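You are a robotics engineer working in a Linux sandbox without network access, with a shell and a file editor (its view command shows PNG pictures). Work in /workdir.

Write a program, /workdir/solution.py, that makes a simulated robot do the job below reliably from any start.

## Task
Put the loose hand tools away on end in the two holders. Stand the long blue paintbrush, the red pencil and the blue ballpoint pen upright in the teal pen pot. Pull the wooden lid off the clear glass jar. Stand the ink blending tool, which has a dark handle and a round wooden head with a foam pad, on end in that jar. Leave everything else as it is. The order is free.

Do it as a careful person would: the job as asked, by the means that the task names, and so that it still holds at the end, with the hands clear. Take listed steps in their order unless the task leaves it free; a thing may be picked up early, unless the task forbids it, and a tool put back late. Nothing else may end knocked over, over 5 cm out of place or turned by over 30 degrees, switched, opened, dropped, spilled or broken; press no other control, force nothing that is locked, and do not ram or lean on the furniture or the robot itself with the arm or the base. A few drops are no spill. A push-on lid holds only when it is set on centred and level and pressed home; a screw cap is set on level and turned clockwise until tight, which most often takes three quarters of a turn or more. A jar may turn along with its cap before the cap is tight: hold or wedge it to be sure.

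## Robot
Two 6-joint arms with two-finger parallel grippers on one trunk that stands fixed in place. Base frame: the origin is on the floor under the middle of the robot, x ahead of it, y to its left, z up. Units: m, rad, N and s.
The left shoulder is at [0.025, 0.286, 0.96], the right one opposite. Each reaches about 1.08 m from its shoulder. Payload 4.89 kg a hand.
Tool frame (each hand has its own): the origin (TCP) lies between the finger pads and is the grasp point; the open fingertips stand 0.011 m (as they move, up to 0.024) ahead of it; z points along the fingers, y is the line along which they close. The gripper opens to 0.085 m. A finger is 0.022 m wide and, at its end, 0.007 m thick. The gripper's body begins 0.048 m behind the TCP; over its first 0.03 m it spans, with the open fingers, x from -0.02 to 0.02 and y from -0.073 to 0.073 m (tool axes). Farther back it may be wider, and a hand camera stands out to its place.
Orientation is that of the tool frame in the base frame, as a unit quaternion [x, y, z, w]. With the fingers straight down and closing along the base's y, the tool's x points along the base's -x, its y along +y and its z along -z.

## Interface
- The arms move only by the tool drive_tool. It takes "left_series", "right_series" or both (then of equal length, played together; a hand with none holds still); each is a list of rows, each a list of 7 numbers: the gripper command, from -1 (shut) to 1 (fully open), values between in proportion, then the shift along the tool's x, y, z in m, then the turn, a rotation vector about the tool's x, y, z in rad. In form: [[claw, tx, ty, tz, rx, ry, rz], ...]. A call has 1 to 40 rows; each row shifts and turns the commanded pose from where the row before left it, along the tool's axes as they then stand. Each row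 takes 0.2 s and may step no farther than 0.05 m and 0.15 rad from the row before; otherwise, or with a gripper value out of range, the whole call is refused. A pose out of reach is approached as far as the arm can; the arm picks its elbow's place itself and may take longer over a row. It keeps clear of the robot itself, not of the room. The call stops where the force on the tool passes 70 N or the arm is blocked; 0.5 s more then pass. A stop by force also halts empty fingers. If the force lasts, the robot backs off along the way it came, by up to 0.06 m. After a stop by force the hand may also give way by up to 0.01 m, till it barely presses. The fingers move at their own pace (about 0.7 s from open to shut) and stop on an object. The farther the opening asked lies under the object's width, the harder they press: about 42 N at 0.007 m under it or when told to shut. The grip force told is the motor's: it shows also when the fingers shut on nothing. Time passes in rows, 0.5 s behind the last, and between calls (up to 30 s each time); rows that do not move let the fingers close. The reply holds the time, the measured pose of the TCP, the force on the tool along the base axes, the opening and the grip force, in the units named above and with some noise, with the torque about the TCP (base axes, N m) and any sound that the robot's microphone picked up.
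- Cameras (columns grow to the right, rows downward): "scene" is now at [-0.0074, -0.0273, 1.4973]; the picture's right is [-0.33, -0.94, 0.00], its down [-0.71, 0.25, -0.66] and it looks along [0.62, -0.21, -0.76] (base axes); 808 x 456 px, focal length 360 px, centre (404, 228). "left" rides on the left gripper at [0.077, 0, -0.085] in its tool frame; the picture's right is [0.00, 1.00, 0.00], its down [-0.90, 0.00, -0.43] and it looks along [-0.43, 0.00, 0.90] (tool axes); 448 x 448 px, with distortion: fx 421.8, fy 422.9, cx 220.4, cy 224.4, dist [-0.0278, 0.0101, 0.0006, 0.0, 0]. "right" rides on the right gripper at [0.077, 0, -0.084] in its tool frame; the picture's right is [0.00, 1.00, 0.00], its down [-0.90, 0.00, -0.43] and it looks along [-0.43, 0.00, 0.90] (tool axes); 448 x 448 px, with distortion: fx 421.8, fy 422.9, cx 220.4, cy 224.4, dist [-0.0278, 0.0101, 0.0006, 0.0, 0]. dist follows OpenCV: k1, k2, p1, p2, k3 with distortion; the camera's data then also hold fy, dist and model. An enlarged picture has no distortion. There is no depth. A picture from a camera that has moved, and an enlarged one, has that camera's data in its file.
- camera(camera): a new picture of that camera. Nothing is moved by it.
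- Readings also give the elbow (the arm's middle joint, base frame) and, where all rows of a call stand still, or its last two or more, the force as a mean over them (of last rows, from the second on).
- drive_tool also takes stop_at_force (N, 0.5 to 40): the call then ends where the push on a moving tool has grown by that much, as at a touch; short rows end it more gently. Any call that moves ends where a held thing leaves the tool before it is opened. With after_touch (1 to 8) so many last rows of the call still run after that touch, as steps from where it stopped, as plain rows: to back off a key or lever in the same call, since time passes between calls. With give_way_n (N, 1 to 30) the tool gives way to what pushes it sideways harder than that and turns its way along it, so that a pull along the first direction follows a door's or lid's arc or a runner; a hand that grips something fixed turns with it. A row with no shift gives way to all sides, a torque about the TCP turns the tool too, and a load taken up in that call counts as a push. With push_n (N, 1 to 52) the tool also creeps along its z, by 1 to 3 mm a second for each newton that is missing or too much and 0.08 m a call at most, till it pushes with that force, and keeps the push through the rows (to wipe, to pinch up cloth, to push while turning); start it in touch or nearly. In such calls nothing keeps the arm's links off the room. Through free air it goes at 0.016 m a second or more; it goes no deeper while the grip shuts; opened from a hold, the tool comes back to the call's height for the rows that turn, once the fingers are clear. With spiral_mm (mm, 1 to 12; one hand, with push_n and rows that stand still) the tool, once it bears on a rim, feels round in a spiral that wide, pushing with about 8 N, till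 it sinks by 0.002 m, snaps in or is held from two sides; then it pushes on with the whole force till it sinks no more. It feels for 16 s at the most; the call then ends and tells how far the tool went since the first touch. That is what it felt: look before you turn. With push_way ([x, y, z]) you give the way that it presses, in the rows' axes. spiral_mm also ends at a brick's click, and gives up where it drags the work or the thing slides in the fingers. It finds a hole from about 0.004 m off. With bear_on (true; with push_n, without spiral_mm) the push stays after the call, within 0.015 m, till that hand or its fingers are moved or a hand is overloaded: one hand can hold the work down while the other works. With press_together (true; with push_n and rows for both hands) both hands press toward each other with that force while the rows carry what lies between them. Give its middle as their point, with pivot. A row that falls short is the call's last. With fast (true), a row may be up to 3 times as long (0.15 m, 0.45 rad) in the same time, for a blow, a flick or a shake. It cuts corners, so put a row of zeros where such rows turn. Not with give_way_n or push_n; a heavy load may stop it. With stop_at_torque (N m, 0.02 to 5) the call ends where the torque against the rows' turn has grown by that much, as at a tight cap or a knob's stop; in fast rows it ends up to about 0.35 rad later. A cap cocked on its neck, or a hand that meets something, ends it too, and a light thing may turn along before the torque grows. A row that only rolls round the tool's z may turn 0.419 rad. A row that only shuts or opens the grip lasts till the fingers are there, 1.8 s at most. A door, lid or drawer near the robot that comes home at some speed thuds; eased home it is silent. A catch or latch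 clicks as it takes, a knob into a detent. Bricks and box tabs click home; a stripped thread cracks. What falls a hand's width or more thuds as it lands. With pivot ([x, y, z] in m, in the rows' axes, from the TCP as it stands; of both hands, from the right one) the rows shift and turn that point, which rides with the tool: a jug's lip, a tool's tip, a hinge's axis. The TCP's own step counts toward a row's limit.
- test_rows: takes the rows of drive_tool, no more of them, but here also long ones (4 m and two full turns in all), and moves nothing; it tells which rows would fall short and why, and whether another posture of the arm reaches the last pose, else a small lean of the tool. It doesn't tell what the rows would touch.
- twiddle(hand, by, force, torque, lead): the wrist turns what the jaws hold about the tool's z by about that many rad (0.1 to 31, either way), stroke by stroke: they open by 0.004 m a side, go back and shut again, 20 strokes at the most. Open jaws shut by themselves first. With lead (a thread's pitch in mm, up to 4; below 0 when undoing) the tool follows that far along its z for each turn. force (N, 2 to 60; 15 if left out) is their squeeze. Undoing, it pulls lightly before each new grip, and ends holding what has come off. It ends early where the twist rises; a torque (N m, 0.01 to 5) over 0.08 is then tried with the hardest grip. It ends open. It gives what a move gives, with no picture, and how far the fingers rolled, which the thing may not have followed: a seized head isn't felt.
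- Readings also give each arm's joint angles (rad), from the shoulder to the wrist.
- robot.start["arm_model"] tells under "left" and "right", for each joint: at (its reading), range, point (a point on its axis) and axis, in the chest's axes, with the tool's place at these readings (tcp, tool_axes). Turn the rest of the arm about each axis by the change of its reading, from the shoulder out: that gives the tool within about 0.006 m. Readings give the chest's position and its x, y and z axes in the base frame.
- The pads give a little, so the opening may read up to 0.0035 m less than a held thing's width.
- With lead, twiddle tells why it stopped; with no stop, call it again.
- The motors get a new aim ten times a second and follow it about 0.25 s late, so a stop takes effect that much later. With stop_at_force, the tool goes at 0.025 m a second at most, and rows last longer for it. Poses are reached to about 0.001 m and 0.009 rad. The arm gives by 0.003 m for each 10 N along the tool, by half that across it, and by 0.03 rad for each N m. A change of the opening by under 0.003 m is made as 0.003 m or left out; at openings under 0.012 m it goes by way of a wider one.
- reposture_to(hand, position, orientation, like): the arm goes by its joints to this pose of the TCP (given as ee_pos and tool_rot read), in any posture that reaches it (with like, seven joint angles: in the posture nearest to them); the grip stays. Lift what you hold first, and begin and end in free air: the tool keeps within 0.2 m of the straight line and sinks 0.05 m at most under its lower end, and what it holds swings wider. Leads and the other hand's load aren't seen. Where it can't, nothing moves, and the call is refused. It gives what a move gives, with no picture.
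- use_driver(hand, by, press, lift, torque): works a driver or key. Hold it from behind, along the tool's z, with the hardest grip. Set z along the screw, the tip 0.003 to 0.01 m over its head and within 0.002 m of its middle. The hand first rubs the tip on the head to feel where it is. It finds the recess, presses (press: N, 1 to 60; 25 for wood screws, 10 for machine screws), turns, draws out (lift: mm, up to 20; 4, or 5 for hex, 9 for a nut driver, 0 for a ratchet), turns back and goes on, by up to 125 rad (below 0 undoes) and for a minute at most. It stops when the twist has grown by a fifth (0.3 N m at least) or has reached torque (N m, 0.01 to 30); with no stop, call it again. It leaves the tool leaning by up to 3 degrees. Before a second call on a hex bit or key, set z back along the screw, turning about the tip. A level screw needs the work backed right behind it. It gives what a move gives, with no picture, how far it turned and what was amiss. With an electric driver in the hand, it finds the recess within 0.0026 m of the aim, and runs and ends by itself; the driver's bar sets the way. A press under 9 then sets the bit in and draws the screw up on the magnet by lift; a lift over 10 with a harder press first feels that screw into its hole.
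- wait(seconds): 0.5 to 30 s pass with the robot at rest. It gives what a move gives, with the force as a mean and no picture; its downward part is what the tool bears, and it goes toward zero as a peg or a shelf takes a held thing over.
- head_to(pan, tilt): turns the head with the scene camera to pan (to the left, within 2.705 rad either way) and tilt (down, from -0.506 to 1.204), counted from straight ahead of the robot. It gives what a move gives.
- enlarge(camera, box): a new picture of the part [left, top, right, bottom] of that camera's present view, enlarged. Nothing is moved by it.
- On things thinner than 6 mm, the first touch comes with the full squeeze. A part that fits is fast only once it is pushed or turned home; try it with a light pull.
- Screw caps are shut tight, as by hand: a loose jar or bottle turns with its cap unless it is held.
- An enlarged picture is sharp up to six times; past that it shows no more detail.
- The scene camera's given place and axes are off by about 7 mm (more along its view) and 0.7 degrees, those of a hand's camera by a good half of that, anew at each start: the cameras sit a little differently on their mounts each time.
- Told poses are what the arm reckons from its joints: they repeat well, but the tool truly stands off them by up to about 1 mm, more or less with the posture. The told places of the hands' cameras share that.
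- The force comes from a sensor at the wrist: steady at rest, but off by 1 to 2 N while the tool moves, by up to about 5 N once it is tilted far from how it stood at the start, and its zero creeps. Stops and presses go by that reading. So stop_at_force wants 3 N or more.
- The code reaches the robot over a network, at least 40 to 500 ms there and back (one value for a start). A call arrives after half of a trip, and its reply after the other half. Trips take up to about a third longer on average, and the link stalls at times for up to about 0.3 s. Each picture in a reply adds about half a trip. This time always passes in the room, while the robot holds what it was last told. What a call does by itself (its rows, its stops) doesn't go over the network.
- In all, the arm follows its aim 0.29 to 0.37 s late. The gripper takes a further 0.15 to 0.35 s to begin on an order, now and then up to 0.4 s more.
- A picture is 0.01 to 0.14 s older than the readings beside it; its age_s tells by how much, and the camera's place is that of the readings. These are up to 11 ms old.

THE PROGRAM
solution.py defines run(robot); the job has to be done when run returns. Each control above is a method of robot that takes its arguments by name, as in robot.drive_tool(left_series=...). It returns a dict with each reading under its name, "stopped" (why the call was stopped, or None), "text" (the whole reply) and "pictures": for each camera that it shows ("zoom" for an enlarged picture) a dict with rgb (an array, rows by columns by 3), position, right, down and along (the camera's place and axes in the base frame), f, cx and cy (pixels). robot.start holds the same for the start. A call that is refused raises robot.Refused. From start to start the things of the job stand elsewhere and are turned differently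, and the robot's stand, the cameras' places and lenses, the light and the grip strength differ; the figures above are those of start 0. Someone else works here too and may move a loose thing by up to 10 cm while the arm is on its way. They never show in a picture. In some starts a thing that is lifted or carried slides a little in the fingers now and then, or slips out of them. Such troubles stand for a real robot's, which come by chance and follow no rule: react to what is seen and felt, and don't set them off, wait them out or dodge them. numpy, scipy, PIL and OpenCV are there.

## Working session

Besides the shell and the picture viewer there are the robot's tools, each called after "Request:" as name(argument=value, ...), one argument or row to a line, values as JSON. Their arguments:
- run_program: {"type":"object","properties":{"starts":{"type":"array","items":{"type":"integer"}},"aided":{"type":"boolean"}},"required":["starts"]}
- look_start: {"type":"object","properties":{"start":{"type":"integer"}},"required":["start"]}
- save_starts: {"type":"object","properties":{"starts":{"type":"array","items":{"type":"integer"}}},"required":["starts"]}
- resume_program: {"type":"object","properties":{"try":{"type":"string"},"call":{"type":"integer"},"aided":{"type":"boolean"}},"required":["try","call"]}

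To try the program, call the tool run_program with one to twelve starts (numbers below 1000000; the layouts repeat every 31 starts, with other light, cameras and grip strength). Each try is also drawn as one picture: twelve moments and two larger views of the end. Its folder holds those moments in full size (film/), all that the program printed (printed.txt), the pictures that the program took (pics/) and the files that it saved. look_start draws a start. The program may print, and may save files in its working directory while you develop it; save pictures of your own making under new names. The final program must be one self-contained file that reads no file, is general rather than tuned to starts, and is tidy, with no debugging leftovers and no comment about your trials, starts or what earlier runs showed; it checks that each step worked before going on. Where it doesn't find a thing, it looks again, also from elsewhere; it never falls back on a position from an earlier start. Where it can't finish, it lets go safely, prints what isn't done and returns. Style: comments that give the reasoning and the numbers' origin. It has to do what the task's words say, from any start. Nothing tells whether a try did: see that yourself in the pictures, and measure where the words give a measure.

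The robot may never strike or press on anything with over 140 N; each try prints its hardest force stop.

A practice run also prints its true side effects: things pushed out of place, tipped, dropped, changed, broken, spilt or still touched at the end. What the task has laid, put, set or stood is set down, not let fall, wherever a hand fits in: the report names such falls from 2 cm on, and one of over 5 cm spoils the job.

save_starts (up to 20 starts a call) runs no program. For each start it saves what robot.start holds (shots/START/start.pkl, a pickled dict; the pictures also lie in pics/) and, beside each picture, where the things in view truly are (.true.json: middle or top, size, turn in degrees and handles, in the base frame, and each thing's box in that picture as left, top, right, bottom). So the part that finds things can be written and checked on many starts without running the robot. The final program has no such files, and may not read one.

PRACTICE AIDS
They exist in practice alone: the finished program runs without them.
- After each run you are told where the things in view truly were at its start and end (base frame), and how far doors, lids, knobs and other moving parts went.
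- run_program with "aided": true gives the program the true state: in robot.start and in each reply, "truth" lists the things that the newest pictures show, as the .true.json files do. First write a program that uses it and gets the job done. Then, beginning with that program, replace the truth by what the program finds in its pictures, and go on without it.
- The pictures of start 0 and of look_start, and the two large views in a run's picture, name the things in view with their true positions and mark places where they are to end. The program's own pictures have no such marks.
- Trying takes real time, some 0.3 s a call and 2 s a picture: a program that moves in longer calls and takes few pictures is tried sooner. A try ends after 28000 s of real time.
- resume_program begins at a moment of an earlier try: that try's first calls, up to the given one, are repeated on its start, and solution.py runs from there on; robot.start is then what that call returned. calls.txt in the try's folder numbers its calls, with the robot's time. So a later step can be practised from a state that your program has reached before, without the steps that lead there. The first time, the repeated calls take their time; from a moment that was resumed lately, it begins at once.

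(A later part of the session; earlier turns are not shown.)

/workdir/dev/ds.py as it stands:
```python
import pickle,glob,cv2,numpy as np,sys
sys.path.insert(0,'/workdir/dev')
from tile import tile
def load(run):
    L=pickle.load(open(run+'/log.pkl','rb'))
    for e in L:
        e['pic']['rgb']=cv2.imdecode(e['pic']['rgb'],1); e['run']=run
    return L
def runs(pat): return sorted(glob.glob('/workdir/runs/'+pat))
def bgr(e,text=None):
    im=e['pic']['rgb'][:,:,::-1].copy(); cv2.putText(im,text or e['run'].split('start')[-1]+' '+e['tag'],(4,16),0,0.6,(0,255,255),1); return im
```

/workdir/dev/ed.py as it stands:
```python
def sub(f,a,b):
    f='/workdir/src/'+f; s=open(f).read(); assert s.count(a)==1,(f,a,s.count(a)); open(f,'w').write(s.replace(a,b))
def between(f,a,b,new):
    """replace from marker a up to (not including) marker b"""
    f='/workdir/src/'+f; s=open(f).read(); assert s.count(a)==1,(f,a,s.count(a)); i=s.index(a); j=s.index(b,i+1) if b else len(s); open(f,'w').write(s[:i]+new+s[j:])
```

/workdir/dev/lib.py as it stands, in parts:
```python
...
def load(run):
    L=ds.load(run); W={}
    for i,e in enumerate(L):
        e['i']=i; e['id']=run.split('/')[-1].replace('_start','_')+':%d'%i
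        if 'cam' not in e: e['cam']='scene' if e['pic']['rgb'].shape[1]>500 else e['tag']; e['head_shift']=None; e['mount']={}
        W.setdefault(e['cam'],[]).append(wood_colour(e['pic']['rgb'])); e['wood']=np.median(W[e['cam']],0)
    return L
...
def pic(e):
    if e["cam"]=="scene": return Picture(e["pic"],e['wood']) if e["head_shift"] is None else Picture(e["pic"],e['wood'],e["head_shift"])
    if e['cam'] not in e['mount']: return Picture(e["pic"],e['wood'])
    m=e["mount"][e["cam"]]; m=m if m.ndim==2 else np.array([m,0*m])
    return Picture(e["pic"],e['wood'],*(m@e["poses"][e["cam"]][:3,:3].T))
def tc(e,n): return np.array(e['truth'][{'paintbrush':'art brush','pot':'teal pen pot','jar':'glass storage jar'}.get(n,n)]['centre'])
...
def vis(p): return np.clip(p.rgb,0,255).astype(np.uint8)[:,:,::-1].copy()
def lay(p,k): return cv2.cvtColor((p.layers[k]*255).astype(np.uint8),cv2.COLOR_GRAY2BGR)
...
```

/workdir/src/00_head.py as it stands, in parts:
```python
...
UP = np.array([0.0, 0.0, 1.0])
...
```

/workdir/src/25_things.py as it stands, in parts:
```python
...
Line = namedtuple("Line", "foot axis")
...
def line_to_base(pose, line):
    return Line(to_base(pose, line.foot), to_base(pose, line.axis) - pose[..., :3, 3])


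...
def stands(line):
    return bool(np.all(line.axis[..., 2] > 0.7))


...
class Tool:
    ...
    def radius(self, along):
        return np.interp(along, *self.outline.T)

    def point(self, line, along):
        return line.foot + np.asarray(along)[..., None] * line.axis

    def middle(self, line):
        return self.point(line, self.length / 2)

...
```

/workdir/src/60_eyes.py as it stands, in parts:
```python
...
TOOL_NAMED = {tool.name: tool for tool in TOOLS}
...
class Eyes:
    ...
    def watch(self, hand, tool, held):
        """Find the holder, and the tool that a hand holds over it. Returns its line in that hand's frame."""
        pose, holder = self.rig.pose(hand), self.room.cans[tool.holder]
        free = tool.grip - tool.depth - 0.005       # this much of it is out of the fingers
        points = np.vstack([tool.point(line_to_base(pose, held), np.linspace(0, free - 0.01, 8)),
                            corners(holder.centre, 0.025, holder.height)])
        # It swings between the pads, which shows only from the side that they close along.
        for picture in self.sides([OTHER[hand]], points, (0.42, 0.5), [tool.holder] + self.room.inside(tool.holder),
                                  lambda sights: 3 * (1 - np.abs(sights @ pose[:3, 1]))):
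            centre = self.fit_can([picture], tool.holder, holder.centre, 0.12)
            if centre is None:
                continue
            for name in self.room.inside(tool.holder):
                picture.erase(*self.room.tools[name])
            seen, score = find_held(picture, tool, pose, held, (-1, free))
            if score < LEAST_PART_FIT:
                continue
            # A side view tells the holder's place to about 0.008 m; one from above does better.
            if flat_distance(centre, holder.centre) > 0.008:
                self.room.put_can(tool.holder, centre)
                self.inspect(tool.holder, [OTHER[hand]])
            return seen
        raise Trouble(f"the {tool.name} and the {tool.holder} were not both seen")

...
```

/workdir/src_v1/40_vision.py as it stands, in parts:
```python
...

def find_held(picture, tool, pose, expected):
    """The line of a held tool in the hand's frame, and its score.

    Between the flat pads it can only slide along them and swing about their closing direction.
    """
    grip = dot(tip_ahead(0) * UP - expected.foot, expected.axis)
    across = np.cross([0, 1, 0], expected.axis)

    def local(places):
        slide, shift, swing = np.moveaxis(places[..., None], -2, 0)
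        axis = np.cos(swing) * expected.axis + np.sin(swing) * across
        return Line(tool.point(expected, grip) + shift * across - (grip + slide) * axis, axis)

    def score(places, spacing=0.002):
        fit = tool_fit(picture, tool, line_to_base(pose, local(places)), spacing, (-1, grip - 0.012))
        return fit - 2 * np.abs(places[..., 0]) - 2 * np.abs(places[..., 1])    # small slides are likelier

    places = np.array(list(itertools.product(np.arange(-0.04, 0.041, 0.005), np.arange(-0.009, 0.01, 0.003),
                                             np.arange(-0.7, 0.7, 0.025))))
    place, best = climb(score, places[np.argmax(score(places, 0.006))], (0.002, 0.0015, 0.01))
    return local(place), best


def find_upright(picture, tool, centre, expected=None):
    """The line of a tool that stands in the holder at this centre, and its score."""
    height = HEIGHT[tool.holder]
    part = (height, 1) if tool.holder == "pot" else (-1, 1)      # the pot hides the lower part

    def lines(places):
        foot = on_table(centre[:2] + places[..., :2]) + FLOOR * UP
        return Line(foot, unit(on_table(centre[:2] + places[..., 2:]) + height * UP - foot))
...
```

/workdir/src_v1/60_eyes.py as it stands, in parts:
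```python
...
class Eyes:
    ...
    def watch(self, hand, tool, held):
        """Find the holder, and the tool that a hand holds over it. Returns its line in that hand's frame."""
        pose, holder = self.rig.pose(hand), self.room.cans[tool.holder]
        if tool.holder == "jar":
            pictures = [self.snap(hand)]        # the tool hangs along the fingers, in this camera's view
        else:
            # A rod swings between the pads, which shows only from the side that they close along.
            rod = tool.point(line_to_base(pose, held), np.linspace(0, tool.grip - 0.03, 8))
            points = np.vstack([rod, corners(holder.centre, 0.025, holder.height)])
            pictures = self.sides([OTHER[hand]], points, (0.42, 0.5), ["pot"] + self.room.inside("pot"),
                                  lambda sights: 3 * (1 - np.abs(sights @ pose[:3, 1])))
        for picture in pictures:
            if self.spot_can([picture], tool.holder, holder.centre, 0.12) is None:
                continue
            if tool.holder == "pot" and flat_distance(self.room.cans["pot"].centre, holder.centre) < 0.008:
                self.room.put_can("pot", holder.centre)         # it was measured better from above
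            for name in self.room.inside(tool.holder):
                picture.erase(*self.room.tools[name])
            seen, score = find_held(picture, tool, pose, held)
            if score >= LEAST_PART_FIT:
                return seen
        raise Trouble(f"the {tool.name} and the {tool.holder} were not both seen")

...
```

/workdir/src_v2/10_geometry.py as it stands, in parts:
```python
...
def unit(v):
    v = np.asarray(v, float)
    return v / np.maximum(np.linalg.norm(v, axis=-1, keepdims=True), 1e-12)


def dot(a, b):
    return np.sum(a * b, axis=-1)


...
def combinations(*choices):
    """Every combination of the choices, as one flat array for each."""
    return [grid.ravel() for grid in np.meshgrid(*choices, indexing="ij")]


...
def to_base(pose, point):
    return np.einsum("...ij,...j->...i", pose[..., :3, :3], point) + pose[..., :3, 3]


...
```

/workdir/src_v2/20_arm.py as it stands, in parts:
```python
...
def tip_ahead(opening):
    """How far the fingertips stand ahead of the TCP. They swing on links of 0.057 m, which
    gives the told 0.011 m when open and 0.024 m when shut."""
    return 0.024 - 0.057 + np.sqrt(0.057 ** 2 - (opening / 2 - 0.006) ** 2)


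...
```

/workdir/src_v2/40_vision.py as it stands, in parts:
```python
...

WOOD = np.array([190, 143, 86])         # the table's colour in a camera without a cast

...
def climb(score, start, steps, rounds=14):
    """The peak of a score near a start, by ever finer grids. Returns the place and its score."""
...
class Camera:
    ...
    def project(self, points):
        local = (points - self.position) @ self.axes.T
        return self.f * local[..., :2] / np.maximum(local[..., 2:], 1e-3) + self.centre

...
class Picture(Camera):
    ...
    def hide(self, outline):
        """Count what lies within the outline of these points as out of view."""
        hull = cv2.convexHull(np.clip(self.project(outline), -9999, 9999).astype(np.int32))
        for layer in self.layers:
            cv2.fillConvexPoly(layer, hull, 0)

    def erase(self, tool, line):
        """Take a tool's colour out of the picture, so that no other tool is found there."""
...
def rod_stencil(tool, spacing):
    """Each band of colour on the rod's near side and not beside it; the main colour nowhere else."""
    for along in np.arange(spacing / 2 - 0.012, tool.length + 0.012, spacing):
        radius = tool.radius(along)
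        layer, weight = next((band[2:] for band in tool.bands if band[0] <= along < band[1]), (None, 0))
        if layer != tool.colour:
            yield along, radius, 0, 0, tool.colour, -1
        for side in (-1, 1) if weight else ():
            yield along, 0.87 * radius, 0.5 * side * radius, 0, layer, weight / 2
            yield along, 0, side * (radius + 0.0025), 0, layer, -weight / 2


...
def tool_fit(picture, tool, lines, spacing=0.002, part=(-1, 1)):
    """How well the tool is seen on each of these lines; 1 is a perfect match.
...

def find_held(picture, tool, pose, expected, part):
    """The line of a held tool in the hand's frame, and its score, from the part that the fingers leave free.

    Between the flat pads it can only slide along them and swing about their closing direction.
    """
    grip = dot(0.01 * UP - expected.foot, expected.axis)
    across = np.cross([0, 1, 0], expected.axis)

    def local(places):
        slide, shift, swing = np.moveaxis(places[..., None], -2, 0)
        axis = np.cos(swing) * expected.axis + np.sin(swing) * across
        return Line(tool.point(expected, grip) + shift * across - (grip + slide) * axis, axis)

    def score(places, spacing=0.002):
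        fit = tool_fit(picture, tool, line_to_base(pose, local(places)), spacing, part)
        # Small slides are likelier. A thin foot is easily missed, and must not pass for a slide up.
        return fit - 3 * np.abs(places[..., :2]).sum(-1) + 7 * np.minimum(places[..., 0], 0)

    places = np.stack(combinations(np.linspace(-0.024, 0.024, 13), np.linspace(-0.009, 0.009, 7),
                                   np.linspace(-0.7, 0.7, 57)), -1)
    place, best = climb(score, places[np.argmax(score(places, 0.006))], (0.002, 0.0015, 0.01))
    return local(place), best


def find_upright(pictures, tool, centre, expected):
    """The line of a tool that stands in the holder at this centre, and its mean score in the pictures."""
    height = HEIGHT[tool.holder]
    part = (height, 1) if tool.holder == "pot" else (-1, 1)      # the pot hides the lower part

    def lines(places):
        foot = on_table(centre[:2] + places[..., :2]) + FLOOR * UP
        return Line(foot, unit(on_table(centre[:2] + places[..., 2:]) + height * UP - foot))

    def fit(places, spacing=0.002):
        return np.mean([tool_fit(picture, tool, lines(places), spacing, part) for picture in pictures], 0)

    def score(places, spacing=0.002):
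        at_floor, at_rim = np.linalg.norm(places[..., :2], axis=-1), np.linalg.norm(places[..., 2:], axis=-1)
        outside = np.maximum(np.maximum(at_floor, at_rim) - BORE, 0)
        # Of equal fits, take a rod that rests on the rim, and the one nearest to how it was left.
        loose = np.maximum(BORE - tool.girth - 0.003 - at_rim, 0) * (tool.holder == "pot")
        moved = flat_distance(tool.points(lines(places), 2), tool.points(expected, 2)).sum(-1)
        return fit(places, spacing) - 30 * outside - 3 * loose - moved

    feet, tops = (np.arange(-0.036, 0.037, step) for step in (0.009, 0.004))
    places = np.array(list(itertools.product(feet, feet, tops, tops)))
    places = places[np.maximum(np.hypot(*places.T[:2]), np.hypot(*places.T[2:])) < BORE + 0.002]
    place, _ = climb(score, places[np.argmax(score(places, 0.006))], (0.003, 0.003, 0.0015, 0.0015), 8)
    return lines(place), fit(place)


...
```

```bash
cd /workdir; export OMP_NUM_THREADS=1 OPENBLAS_NUM_THREADS=1
cat > dev/e_held.py <<'EOF'
exec(open('/workdir/dev/lib.py').read())
import pickle,os
if not os.path.exists('/tmp/watch.pkl'):
    W=[]
    for run in sorted(glob.glob('/workdir/runs/01[79]*')+glob.glob('/workdir/runs/02[45]*')):
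        if not os.path.exists(run+'/log.pkl'): continue
        W+=[e for e in load(run) if e['tag']=='watch' and e['held'] and e['cam']!='scene']
    pickle.dump(W,open('/tmp/watch.pkl','wb'))
W=pickle.load(open('/tmp/watch.pkl','rb'))
def one(e):
    (hand,(name,_,l)),=e['held'].items(); tool=TOOL_NAMED[name]; pose=e['poses'][hand]; held=Line(*l); out=[]
    for off in (0,.02,.04):
        if off and off>tool.length-tool.grip+.008: continue
        p=pic(e)
        for n,(_,ll) in e['tools'].items():
            if stands(Line(*ll)) and n!=name: p.erase(TOOL_NAMED[n],Line(*ll))
        ex=Line(held.foot+off*held.axis,held.axis)
        seen,s=find_held(p,tool,pose,ex) if find_held.__code__.co_argcount==4 else find_held(p,tool,pose,ex,(-1,tool.grip-tool.depth-.005))
        d=(tool.middle(line_to_base(pose,seen))-tc(e,name))*1000
        out.append((name,off,s,np.hypot(*d[:2]),d[2],e['id']))
    return out
import multiprocessing as mp
t0=time.time()
with mp.Pool(2) as P: R=sum(P.map(one,W),[])
for key in sorted({r[:2] for r in R}):
    v=[r for r in R if r[:2]==key]; a=np.array([r[2:5] for r in v])
    print('%-8s %.2f n%3d'%(key[0][:8],key[1],len(v)),'score',np.percentile(a[:,0],[0,10,50]).round(2),'side',np.percentile(a[:,1],[50,90,100]).round(1),'z',np.percentile(a[:,2],[0,10,50,90,100]).round(1),[(r[5],round(r[4])) for r in v if abs(r[4])>7][:6])
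print('%.0fs'%(time.time()-t0))
EOF
cd dev; python e_held.py
```

```text
ink blen 0.00 n 32 score [0.88 0.91 0.99] side [1.2 4.2 6.7] z [-1.2  0.1  1.6  2.8  3.3] []
paintbru 0.00 n 36 score [0.78 0.83 0.92] side [ 1.2  2.2 17. ] z [-3.5 -1.3  1.1 14.1 30.8] [('025_250:38', 23), ('025_250:39', 31), ('025_250:41', 31), ('025_250:43', 30)]
paintbru 0.02 n 36 score [0.8  0.83 0.91] side [ 1.1  2.  17. ] z [ 1.2  2.3  7.6 21.9 31.7] [('017_14:59', 10), ('017_5:53', 17), ('019_201:66', 8), ('019_202:79', 17), ('019_205:68', 8), ('019_206:73', 7)]
paintbru 0.04 n 36 score [0.74 0.76 0.85] side [ 1.3  2.  16.9] z [ 1.2  2.3  8.  26.  31.5] [('017_14:59', 10), ('017_5:53', 17), ('019_201:66', 8), ('019_202:79', 20), ('019_205:68', 8), ('019_206:73', 7)]
pen      0.00 n 29 score [0.76 0.8  0.84] side [1.2 2.  2.2] z [-1.9 -1.2 -0.2  0.4  0.7] []
pen      0.02 n 29 score [0.7  0.74 0.8 ] side [1.2 1.9 2.1] z [-1.9 -0.7  0.1  1.6  2.6] []
pencil   0.00 n 34 score [0.63 0.77 0.78] side [0.8 1.7 2.9] z [-0.6 -0.   1.3  2.3 16.4] [('019_206:57', 16)]
pencil   0.02 n 34 score [0.56 0.7  0.73] side [0.7 1.7 2.9] z [-0.6  0.5  1.5  3.4 21.3] [('019_206:57', 16), ('024_237:52', 21)]
pencil   0.04 n 34 score [0.38 0.44 0.66] side [0.7 2.1 3.2] z [-0.5  0.6  2.8 27.7 58.7] [('017_5:45', 19), ('019_202:58', 25), ('019_204:69', 29), ('019_205:59', 14), ('019_206:57', 59), ('019_206:64', 20)]
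42s
```

```bash
cd /workdir; export OMP_NUM_THREADS=1 OPENBLAS_NUM_THREADS=1
cat > /tmp/e6.py <<'EOF'
exec(open('/workdir/dev/ed.py').read())
between('40_vision.py','def find_held','def find_upright','''def find_held(picture, tool, pose, expected):
    """The line of a held tool in the hand's frame, and its score.

    Between the flat pads it can only slide along them and swing about their closing direction.
    """
    half, tip = tool.girth + 0.012, tip_ahead(2 * tool.radius(tool.grip))
    picture.hide(to_base(pose, np.array(list(itertools.product((-0.013, 0.013), (-half, half), (-0.1, tip + 0.002))))))
    grip = dot(0.01 * UP - expected.foot, expected.axis)
    across = np.cross([0, 1, 0], expected.axis)

    def local(places):
        slide, shift, swing = np.moveaxis(places[..., None], -2, 0)
        axis = np.cos(swing) * expected.axis + np.sin(swing) * across
        return Line(tool.point(expected, grip) + shift * across - (grip + slide) * axis, axis)

    def fit(places, spacing=0.002):
        return tool_fit(picture, tool, line_to_base(pose, local(places)), spacing, (-1, tool.bands[0][1]))

    def score(places, spacing=0.002):
        # Small slides are likelier. A thin foot is easily missed, and must not pass for a slide up.
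        slide, shift = places[..., 0], places[..., 1]
        return fit(places, spacing) - np.maximum(PA * slide, -10 * slide) - 3 * np.abs(shift)

    places = np.stack(combinations(np.arange(-0.016, tool.length - grip + 0.01, 0.004), np.linspace(-0.012, 0.012, 9),
                                   np.linspace(-0.8, 0.8, 65)), -1)
    place, _ = climb(score, places[np.argmax(score(places, 0.006))], (0.002, 0.0015, 0.01))
    return local(place), fit(place)


''')
sub('40_vision.py','np.arange(spacing / 2 - 0.012, tool.length + 0.012, spacing)','np.arange(spacing / 2 - NEG, tool.length + 0.012, spacing)')
sub('40_vision.py','WOOD = np','import os; PA=float(os.environ.get("PA",1)); NEG=float(os.environ.get("NEG",.012))\nWOOD = np')
sub('60_eyes.py','find_held(picture, tool, pose, held, (-1, free))','find_held(picture, tool, pose, held)')
EOF
python /tmp/e6.py; cd dev; for c in "1 .012" "1 .024" "0 .024"; do set -- $c; echo "== $c"; PA=$1 NEG=$2 python e_held.py | cut -c1-250; done
```

```text
== 1 .012
ink blen 0.00 n 32 score [0.63 0.73 0.79] side [1.2 4.2 6.7] z [-1.3 -0.3  1.1  2.2  2.6] []
paintbru 0.00 n 36 score [0.73 0.78 0.89] side [1.2 2.3 3.2] z [-3.5 -2.1  0.5  2.9 21.7] [('025_250:39', 22)]
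paintbru 0.02 n 36 score [0.78 0.81 0.9 ] side [1.3 2.  2.7] z [-0.2  1.   4.  18.6 21.7] [('017_14:59', 9), ('017_5:53', 18), ('019_202:79', 17), ('019_205:68', 14), ('019_210:72', 7), ('019_211:61', 18)]
paintbru 0.04 n 36 score [0.78 0.81 0.9 ] side [1.3 2.  2.7] z [-0.2  1.   4.  20.1 24.1] [('017_14:59', 9), ('017_5:53', 18), ('019_202:79', 20), ('019_205:68', 14), ('019_210:72', 7), ('019_211:61', 22)]
pen      0.00 n 29 score [0.7  0.74 0.77] side [1.2 2.2 2.5] z [-2.4 -1.6 -0.4  0.2  0.7] []
pen      0.02 n 29 score [0.7  0.73 0.77] side [1.2 2.2 2.6] z [-2.4 -1.6 -0.4  0.7  1.1] []
pencil   0.00 n 34 score [0.75 0.75 0.77] side [0.8 2.5 3.6] z [-25.5 -22.5 -21.5  -5.9   2.3] [('017_14:51', -19), ('017_17:56', -22), ('017_23:45', -21), ('017_5:45', -18), ('019_201:57', -21), ('019_202:58', -22)]
pencil   0.02 n 34 score [0.75 0.75 0.77] side [0.8 2.5 3.6] z [-25.5 -22.5 -21.5  -5.9   2.3] [('017_14:51', -19), ('017_17:56', -22), ('017_23:45', -21), ('017_5:45', -18), ('019_201:57', -21), ('019_202:58', -22)]
pencil   0.04 n 34 score [0.75 0.75 0.77] side [0.8 2.5 3.6] z [-25.5 -22.5 -21.5  -5.9   2.3] [('017_14:51', -19), ('017_17:56', -22), ('017_23:45', -21), ('017_5:45', -18), ('019_201:57', -21), ('019_202:58', -22)]
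76s
== 1 .024
ink blen 0.00 n 32 score [0.63 0.73 0.79] side [1.2 4.2 6.7] z [-1.3 -0.3  1.1  2.2  2.6] []
paintbru 0.00 n 36 score [0.73 0.78 0.89] side [1.2 2.3 3.2] z [-3.5 -2.1  0.5  2.9 32.8] [('025_250:39', 33)]
paintbru 0.02 n 36 score [0.76 0.8  0.9 ] side [1.3 1.9 2.7] z [-0.2  1.   3.7 16.4 43.3] [('017_14:59', 9), ('017_5:53', 15), ('019_202:79', 17), ('019_205:68', 14), ('019_210:72', 7), ('019_211:61', 16)]
paintbru 0.04 n 36 score [0.76 0.8  0.9 ] side [1.3 1.9 2.7] z [-0.2  1.   3.7 19.6 43.3] [('017_14:59', 9), ('017_5:53', 15), ('019_202:79', 20), ('019_205:68', 14), ('019_210:72', 7), ('019_211:61', 20)]
pen      0.00 n 29 score [0.7  0.74 0.77] side [1.2 2.2 2.5] z [-2.4 -1.6 -0.4  0.2  0.7] []
pen      0.02 n 29 score [0.7  0.73 0.77] side [1.2 2.2 2.6] z [-2.4 -1.6 -0.4  0.7  1.1] []
pencil   0.00 n 34 score [0.69 0.7  0.77] side [0.8 2.3 3.6] z [-25.5 -22.3 -21.3   1.7   2.3] [('017_14:51', -19), ('017_17:56', -22), ('019_201:57', -21), ('019_202:58', -22), ('019_204:69', -21), ('019_205:59', -22)]
pencil   0.02 n 34 score [0.69 0.7  0.77] side [0.7 2.3 3.6] z [-25.5 -22.3 -21.3   2.1   2.3] [('017_14:51', -19), ('017_17:56', -22), ('019_201:57', -21), ('019_202:58', -22), ('019_204:69', -21), ('019_205:59', -22)]
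pencil   0.04 n 34 score [0.69 0.7  0.77] side [0.7 2.3 3.6] z [-25.5 -22.3 -21.3   2.1   2.3] [('017_14:51', -19), ('017_17:56', -22), ('019_201:57', -21), ('019_202:58', -22), ('019_204:69', -21), ('019_205:59', -22)]
84s
== 0 .024
ink blen 0.00 n 32 score [0.63 0.73 0.79] side [1.2 4.2 6.7] z [-1.3 -0.6  0.8  2.2  2.6] []
paintbru 0.00 n 36 score [0.73 0.78 0.89] side [1.2 2.2 2.8] z [-3.5 -2.3  0.4  2.5  4.5] []
paintbru 0.02 n 36 score [0.78 0.81 0.9 ] side [1.2 2.2 2.8] z [-0.3  0.8  2.8 13.6 16.5] [('017_5:53', 13), ('019_202:79', 16), ('019_211:61', 16), ('024_229:62', 9), ('025_259:43', 16), ('025_262:38', 13)]
paintbru 0.04 n 36 score [0.78 0.81 0.9 ] side [1.2 2.2 2.8] z [-0.3  0.8  2.8 14.8 22.8] [('017_5:53', 13), ('019_202:79', 16), ('019_211:61', 16), ('024_229:62', 9), ('025_259:43', 16), ('025_262:38', 13)]
pen      0.00 n 29 score [0.7  0.74 0.77] side [1.2 2.2 2.5] z [-2.4 -1.6 -0.4  0.2  0.7] []
pen      0.02 n 29 score [0.7  0.73 0.77] side [1.2 2.2 2.6] z [-2.4 -1.6 -0.4  0.6  0.7] []
pencil   0.00 n 34 score [0.72 0.75 0.77] side [0.8 2.3 3.7] z [-25.5 -23.3 -21.8  -5.8   2.1] [('017_14:51', -19), ('017_17:56', -22), ('017_23:45', -21), ('017_5:45', -18), ('019_201:57', -21), ('019_202:58', -24)]
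pencil   0.02 n 34 score [0.72 0.75 0.77] side [0.8 2.3 3.7] z [-25.5 -23.3 -21.8  -5.8   2.1] [('017_14:51', -19), ('017_17:56', -22), ('017_23:45', -21), ('017_5:45', -18), ('019_201:57', -21), ('019_202:58', -24)]
pencil   0.04 n 34 score [0.72 0.75 0.77] side [0.8 2.3 3.7] z [-25.5 -23.3 -21.8  -5.8   2.1] [('017_14:51', -19), ('017_17:56', -22), ('017_23:45', -21), ('017_5:45', -18), ('019_201:57', -21), ('019_202:58', -24)]
80s
```

```bash
cd /workdir/dev; export OMP_NUM_THREADS=1 OPENBLAS_NUM_THREADS=1
cat > /tmp/v.py <<'EOF'
exec(open('/workdir/dev/lib.py').read())
import pickle
W={e['id']:e for e in pickle.load(open('/tmp/watch.pkl','rb'))}
rows=[]
for i in ['017_14:51','019_201:57','019_206:57','017_5:45','017_5:53','019_202:79','019_211:61','025_259:43','025_262:38']:
    e=W[i]; (hand,(name,_,l)),=e['held'].items(); tool=TOOL_NAMED[name]; pose=e['poses'][hand]; p=pic(e)
    seen,s=find_held(pic(e),tool,pose,Line(*l)); L=line_to_base(pose,seen); L=Line(L.foot+((tc(e,name)-tool.middle(L))@L.axis)*L.axis,L.axis)
    side=unit(np.cross(L.axis,p.position-L.foot))
    a,b=np.meshgrid(np.arange(-.03,.17,.0004),np.arange(-.012,.012,.0004)); px=p.project(L.foot+a[...,None]*L.axis+b[...,None]*side).astype(np.float32)
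    ims=[cv2.remap(x,px[...,0],px[...,1],1) for x in (vis(p),lay(p,tool.colour))]
    for im in ims: im[:8,75]=(0,255,255)
    rows.append(np.hstack(ims))
cv2.imwrite('/workdir/view/a.png',np.vstack(rows))
EOF
python /tmp/v.py
```

```text
(no output)
```

View /workdir/view/a.png

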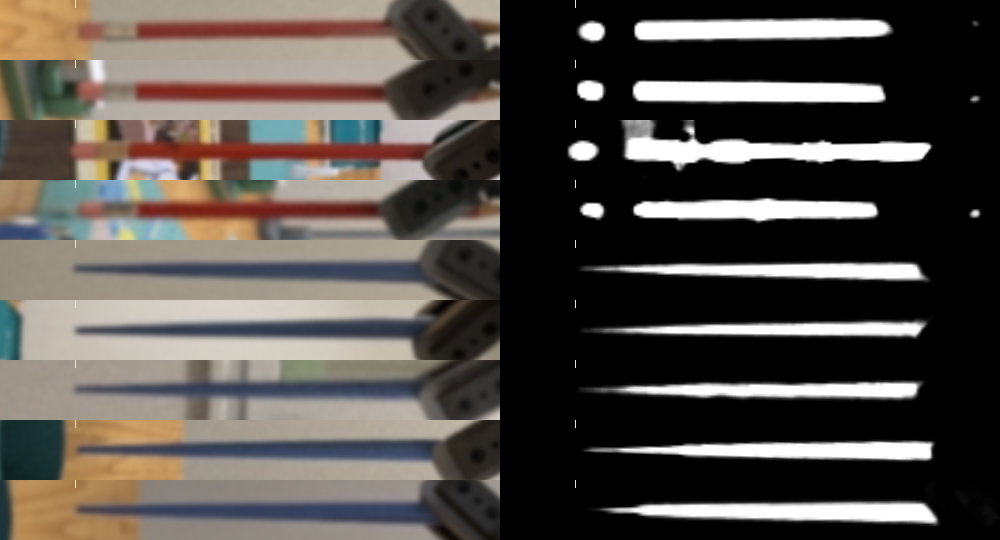

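```bash
cd /workdir; wc -l src/*; cat src/00_head.py src/10_geometry.py src/20_arm.py src/25_things.py
```

```text
    21 src/00_head.py
   106 src/10_geometry.py
   130 src/20_arm.py
   109 src/25_things.py
   299 src/30_motion.py
   408 src/40_vision.py
   389 src/50_plan.py
   305 src/60_eyes.py
   365 src/70_job.py
  2132 total
"""Put the brush, pencil and pen in the pen pot, open the jar and stand the ink tool in it."""
import contextlib
import functools
import itertools
from collections import Counter, defaultdict, namedtuple

import cv2
import numpy as np
from scipy import ndimage, sparse, spatial
from scipy.sparse.csgraph import dijkstra
from scipy.spatial.transform import Rotation, Slerp

UP = np.array([0.0, 0.0, 1.0])
HANDS = ("left", "right")
OTHER = {"left": "right", "right": "left"}


class Trouble(Exception):
    """A step did not work; the job takes stock and tries again."""


# ---------------------------------------------------------------------------------------------
# Poses are 4 x 4 matrices in the base frame. Most helpers also take stacks of them.
# ---------------------------------------------------------------------------------------------

def unit(v):
    v = np.asarray(v, float)
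    return v / np.maximum(np.linalg.norm(v, axis=-1, keepdims=True), 1e-12)


def dot(a, b):
    return np.sum(a * b, axis=-1)


def heading(angle):
    """The level unit vector at this angle from the base's x."""
    angle = np.asarray(angle, float)
    return np.stack([np.cos(angle), np.sin(angle), np.zeros_like(angle)], -1)


def angle_between(a, b):
    return np.arccos(np.clip(dot(unit(a), unit(b)), -1, 1))


def flat_distance(a, b):
    return np.linalg.norm(np.asarray(a)[..., :2] - np.asarray(b)[..., :2], axis=-1)


def make_pose(origin, y_axis, z_axis):
    origin, y, z = np.broadcast_arrays(origin, unit(y_axis), unit(z_axis))
    pose = np.zeros(origin.shape[:-1] + (4, 4))
    pose[..., :3, :] = np.stack([np.cross(y, z), y, z, origin], -1)
    pose[..., 3, 3] = 1
    return pose


def reaching(origin, azimuth, tilt=0.0, flip=1):
    """The hand with its fingers tilted from straight down toward an azimuth, closing on a level
    line. The camera is on the upper side, or with flip -1 on the lower."""
    tilt, flip, way = np.asarray(tilt)[..., None], np.asarray(flip)[..., None], heading(azimuth)
    return make_pose(origin, flip * np.cross(way, UP), np.sin(tilt) * way - np.cos(tilt) * UP)


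def azimuth_of(v):
    return np.arctan2(v[..., 1], v[..., 0])


def combinations(*choices):
    """Every combination of the choices, as one flat array for each."""
    return [grid.ravel() for grid in np.meshgrid(*choices, indexing="ij")]


def circle(count):
    return np.arange(count) * 2 * np.pi / count


def shifted(pose, by):
    by = np.asarray(by, float)
    pose = np.array(np.broadcast_to(pose, np.broadcast_shapes(pose.shape[:-2], by.shape[:-1]) + (4, 4)))
    pose[..., :3, 3] += by
    return pose


def backed(pose, distance):
    """The pose drawn back along its fingers."""
    return shifted(pose, -np.asarray(distance)[..., None] * pose[..., :3, 2])


def turned(pose, turn, about):
    """The pose turned by a rotation vector (base axes) about a point."""
    rotation = Rotation.from_rotvec(turn).as_matrix()
    motion = np.zeros(rotation.shape[:-2] + (4, 4))
    motion[..., :3, :3] = rotation
    motion[..., :3, 3] = about - np.einsum("...ij,...j->...i", rotation, about)
    motion[..., 3, 3] = 1
    return motion @ pose


def to_base(pose, point):
    return np.einsum("...ij,...j->...i", pose[..., :3, :3], point) + pose[..., :3, 3]


def to_local(pose, point):
    return np.einsum("...ji,...j->...i", pose[..., :3, :3], point - pose[..., :3, 3])


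def straight(start, end, spacing=0.01):
    """Poses on the straight way between two; 1 rad of turn counts as 0.3 m."""
    turn = Rotation.from_matrix(end[:3, :3] @ start[:3, :3].T).as_rotvec()
    shift = end[:3, 3] - start[:3, 3]
    count = int(max(np.linalg.norm(shift), 0.3 * np.linalg.norm(turn)) / spacing) + 2
    share = np.linspace(0, 1, count)[:, None]
    return shifted(turned(start, share * turn, start[:3, 3]), share * shift)


def rows_along(path):
    """The shift and the turn from each pose of a path to the next, along its own axes."""
    steps = np.linalg.inv(path[:-1]) @ path[1:]
    return np.hstack([steps[:, :3, 3], Rotation.from_matrix(steps[:, :3, :3]).as_rotvec()])


def segment_distance(points, a, b):
    span = b - a
    share = np.clip(dot(points - a, span) / max(dot(span, span), 1e-12), 0, 1)
    return np.linalg.norm(points - a - share[..., None] * span, axis=-1)


# ---------------------------------------------------------------------------------------------
# The arms: kinematics and a body of spheres, to plan moves that keep off the room.
# ---------------------------------------------------------------------------------------------

FULL_OPENING = 0.085
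PAD_HALF_WIDTH = 0.011
CAMERA_PLACE = np.array([0.077, 0, -0.085])
SQUINT = 0.365          # from the fingers' direction to the middle of the view that they leave free


def tip_ahead(opening):
    """How far the fingertips stand ahead of the TCP. They swing on links of 0.057 m, which
    gives the told 0.011 m when open and 0.024 m when shut."""
    return 0.024 - 0.057 + np.sqrt(0.057 ** 2 - (opening / 2 - 0.006) ** 2)


def gripper_spheres(opening):
    """Rows of x, y, z and radius in the tool frame. The fingers' 16 rows come first."""
    tip, half = tip_ahead(opening), opening / 2
    rows = []
    for side in (-1, 1):
        for x in (-0.0075, 0.0075):
            rows += [[x, side * (half + 0.0035), tip - back, 0.0035] for back in (0.0035, 0.015)]
        rows += [[x, side * (half + 0.007), tip - 0.03, 0.008] for x in (-0.005, 0.005)]
        rows += [[x, side * (half + 0.016), tip - 0.05, 0.014] for x in (-0.006, 0.006)]
    for side in (-1, 1):
        rows += [[0, side * (0.5 * half + 0.032), -0.062, 0.021], [0, side * 0.04, -0.088, 0.022]]
    rows += [[0, 0, -0.078, 0.028], [0, 0, -0.105, 0.04], [0, 0, -0.135, 0.042]]
    rows += [[0.082, 0, -0.096, 0.028], [0.05, 0, -0.115, 0.018]]    # the camera and its bracket
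    return np.array(rows)


FINGER_SPHERES = 16
WRIST_SPHERES = 12      # the last of an arm's spheres


class Arm:
    """One arm, in the posture family that it starts in: elbow up and wrist unflipped."""

    # Joints are kept this far inside their ranges. The elbow (third) and the wrist's bend
    # (fifth) also keep off their singular, stretched-out positions.
    JOINT_MARGIN = 0.12
    LEAST_ELBOW = 0.3
    LEAST_WRIST = 0.3
    MOST_WRIST = 2.48       # from 2.5 rad on, the controller finds the hand too near the forearm
    MOST_ROLL = 2.93        # the controller turns the last joint by up to 2.967 rad

    def __init__(self, model, chest):
        used = [0, 1, 3, 4, 5, 6]                   # the third of the seven joints is fixed
        points = np.array(model["point"])[used]
        self.side = np.sign(points[0, 1])
        self.base = points[0] + chest
        lengths = np.linalg.norm(np.diff(points, axis=0), axis=1)
        across = -self.side * np.array(model["axis"][1])
        self.shoulder_in, self.elbow_in, _, self.wrist_in = (points[1:5] - points[0]) @ across
        self.upper = np.sqrt(lengths[1] ** 2 - (self.shoulder_in - self.elbow_in) ** 2)
        self.fore = lengths[2]
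        self.link = abs((points[5] - points[4]) @ np.array(model["axis"][5]))
        self.tool = abs((np.array(model["tcp"]) - points[4]) @ np.array(model["axis"][6]))
        self.limits = np.array(model["range"])[used] + [self.JOINT_MARGIN, -self.JOINT_MARGIN]
        self.limits[2, 0] = self.LEAST_ELBOW
        self.limits[4] = self.LEAST_WRIST, self.MOST_WRIST
        self.limits[5] = -self.MOST_ROLL, self.MOST_ROLL

    def _skeleton(self, q):
        out = heading(-self.side * q[..., 0])
        left = np.cross(UP, out)
        inward = -self.side * left

        def slanted(angle):
            return np.sin(angle)[..., None] * out + np.cos(angle)[..., None] * UP

        upper = self.upper * slanted(q[..., 1])
        shoulder = self.base + self.shoulder_in * inward
        elbow = self.base + self.elbow_in * inward + upper
        wrist1 = elbow + self.fore * slanted(q[..., 1] + q[..., 2])
        wrist2 = wrist1 + (self.wrist_in - self.elbow_in) * inward
        link = slanted(q[..., 1] + q[..., 2] - q[..., 3] + np.pi / 2)
        centre = wrist2 + self.link * link
        z = np.sin(q[..., 4, None]) * np.cross(left, link) + np.cos(q[..., 4, None]) * inward
        x = -np.cos(q[..., 5, None]) * link + self.side * np.sin(q[..., 5, None]) * np.cross(z, link)
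        # Each link as a capsule: its two ends, its radius and how many spheres stand for it.
        capsules = [(shoulder, shoulder + upper, 0.062, 6),
                    (shoulder + upper, elbow, 0.065, 3),
                    (elbow, wrist1, 0.046, 9),
                    (wrist1 - 0.015 * inward, wrist2, 0.046, 4),
                    (wrist2 - 0.015 * link, centre, 0.046, 4),
                    (centre - 0.015 * z, centre + 0.08 * z, 0.043, 4)]
        return make_pose(centre + self.tool * z, np.cross(z, x), z), capsules

    def forward(self, q):
        return self._skeleton(q)[0]

    def inverse(self, pose):
        """Joint angles for the poses, and whether each is within reach and the limits."""
        x, z = pose[..., :3, 0], pose[..., :3, 2]
        centre = pose[..., :3, 3] - self.tool * z - self.base
        sideways = self.wrist_in / np.maximum(np.linalg.norm(centre[..., :2], axis=-1), 1e-6)
        azimuth = np.arctan2(centre[..., 1], centre[..., 0]) + self.side * np.arcsin(np.minimum(sideways, 1))
        out = heading(azimuth)
        left = np.cross(UP, out)
        link = unit(np.cross(z, left))
        wrist = centre - self.link * link
        r, h = dot(wrist, out), wrist[..., 2]
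        cosine = (r * r + h * h - self.upper ** 2 - self.fore ** 2) / (2 * self.upper * self.fore)
        elbow = np.arccos(np.clip(cosine, -1, 1))
        lift = np.arctan2(r, h) - np.arctan2(self.fore * np.sin(elbow), self.upper + self.fore * np.cos(elbow))
        pitch = lift + elbow - np.arctan2(dot(link, out), link[..., 2]) + np.pi / 2
        lowest = self.limits[3].mean() - np.pi
        q = np.stack([-self.side * azimuth, lift, elbow, (pitch - lowest) % (2 * np.pi) + lowest,
                      np.arccos(np.clip(-self.side * dot(z, left), -1, 1)),
                      np.arctan2(self.side * dot(x, np.cross(z, link)), -dot(x, link))], -1)
        return q, (sideways < 1) & np.all((q >= self.limits[:, 0]) & (q <= self.limits[:, 1]), -1)

    def strain(self, q):
        """A cost that is 0 for easy postures and grows to 1 for each joint at its limit."""
        room = np.minimum(q - self.limits[:, 0], self.limits[:, 1] - q)
        return np.sum(np.clip(1 - room / 0.45, 0, 1) ** 2, -1)

    def spheres(self, q, on_tool):
        """Centres and radii of the spheres that ride on the tool, and then of the links."""
        pose, capsules = self._skeleton(q)
        centres = [to_base(pose[..., None, :, :], on_tool[:, :3])]
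        radii = [on_tool[:, 3]]
        for a, b, radius, count in capsules:
            centres.append(a[..., None, :] + np.linspace(0, 1, count)[:, None] * (b - a)[..., None, :])
            radii.append(np.full(count, radius))
        return np.concatenate(centres, -2), np.concatenate(radii)


# ---------------------------------------------------------------------------------------------
# The things of the job. Their sizes were measured in close pictures; no place is assumed.
# ---------------------------------------------------------------------------------------------

TABLE = 0.76            # height of the table top
CAN_RADIUS = 0.04       # of pot, jar and lid alike
BORE = 0.0365           # inner radius of pot and jar
FLOOR = 0.004           # height of their floors
HEIGHT = {"pot": 0.098, "jar": 0.094, "closed jar": 0.11, "lid": 0.026}
LID_RIM = 0.016         # the part of the lid that stands out of the jar; the rest is its plug

BLUE, RED, DARK, GREY, TEAL, LID_WOOD, NAVY, IN_VIEW = range(8)     # the layers of a picture

# Where a tool is: the end that goes down in the holder, and the way from there to its top.
Line = namedtuple("Line", "foot axis")
# An upright cylinder on the table. A solid one has a bore below 0.
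Can = namedtuple("Can", "centre height bore")


def table_grid(low, high, step):
    """Points of the table between two corners, as rows by columns."""
    x, y = np.meshgrid(np.arange(low[0], high[0], step), np.arange(low[1], high[1], step), indexing="ij")
    return np.stack([x, y, np.full(x.shape, TABLE)], -1)


def on_table(xy):
    xy = np.asarray(xy, float)[..., :2]
    return np.concatenate([xy, np.full(xy.shape[:-1] + (1,), TABLE)], -1)


def line_to_base(pose, line):
    return Line(to_base(pose, line.foot), to_base(pose, line.axis) - pose[..., :3, 3])


def line_to_local(pose, line):
    return Line(to_local(pose, line.foot), to_local(pose, line.axis + pose[..., :3, 3]))


def stands(line):
    return bool(np.all(line.axis[..., 2] > 0.7))


def part_of(lines, index):
    return Line(lines.foot[index], lines.axis[index])


class Tool:
    """A hand tool as a round body with bands of colour, given in mm from its foot.

    outline: rows of distance and radius.
    bands: rows of start, end, layer and weight, the main colour first.
    pinches: where one hand may pick it off the table, the best place first.
    grip: where the other takes it over, far enough up to stand it in the holder.
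    depth: how far behind the fingertips that point then is (the pads are 37 mm long).
    slants: the angles that it may then make with the fingers.
    slope: its angle as it lies. lean: its angle in the pot, at which its foot does not slide.
    """

    def __init__(self, name, holder, outline, bands, pinches, grip, depth=16, slants=(0.55, 0.85),
                 slope=0.0, lean=0.19):
        self.name, self.holder, self.slope, self.lean = name, holder, slope, lean
        self.outline = np.array(outline) / 1000
        self.bands = [(start / 1000, end / 1000, layer, weight) for start, end, layer, weight in bands]
        self.pinches, self.grip, self.depth = np.array(pinches) / 1000, grip / 1000, depth / 1000
        self.slants = sorted({sign * slant for slant in slants for sign in (-1, 1)})
        self.length, self.girth = self.outline.max(0)
        self.colour = bands[0][2]

    def radius(self, along):
        return np.interp(along, *self.outline.T)

    def point(self, line, along):
        return line.foot + np.asarray(along)[..., None] * line.axis

    def middle(self, line):
        return self.point(line, self.length / 2)

    def points(self, line, count=12):
        """Points along its axis; for a stack of lines, along the last axis but one."""
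        return line.foot[..., None, :] + np.linspace(0, self.length, count)[:, None] * line.axis[..., None, :]

    def spheres(self, line):
        return np.column_stack([self.points(line), self.radius(np.linspace(0, self.length, 12))])

    def lying(self, middle, yaw):
        """The line of the tool at rest on the table."""
        axis = np.cos(self.slope) * heading(yaw) - np.sin(self.slope) * UP
        foot = np.asarray(middle) - self.length / 2 * axis
        foot[..., 2] = TABLE + self.girth
        return Line(foot, axis)


# The ink tool stands on its foam. It is shorter than the jar, so only fingers that come from above
# can put it in, and a deeper grip would bring their knuckles onto the rim. It lies on its head and
# the bulb of its handle, hence the slope.
INK = Tool("ink blending tool", "jar", [(0, 16), (27, 16), (29, 8), (38, 5.5), (68, 11.7), (76, 8), (79, 4)],
           [(42, 78, BLUE, 1)], pinches=(16, 68), grip=68, depth=12, slants=(0.0, 0.15), slope=0.07)
# The pen goes in tip down, the pencil point up, and the brush bristles up, so that they are not bent.
PEN = Tool("pen", "pot", [(0, 1), (18, 4.7), (134, 4.8), (142, 3)],
           [(53, 134, BLUE, 1), (18, 53, DARK, 1), (5, 18, GREY, 0.7)], pinches=(48, 28, 66, 130), grip=122)
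PENCIL = Tool("pencil", "pot", [(0, 3.5), (157, 3.8), (172, 0.5)],
              [(23, 157, RED, 1), (9, 23, GREY, 1)], pinches=(65, 35, 12, 100, 145), grip=138)
BRUSH = Tool("paintbrush", "pot", [(0, 1.6), (140, 4.5), (165, 4), (170, 3), (210, 3), (225, 1)],
             [(0, 165, BLUE, 1), (165, 196, GREY, 1)], pinches=(85, 55, 30, 140, 185), grip=155, lean=0.105)

# The brush is top-heavy and the likeliest to slide. It goes in while it has the pot to itself.
TOOLS = (INK, BRUSH, PEN, PENCIL)
```

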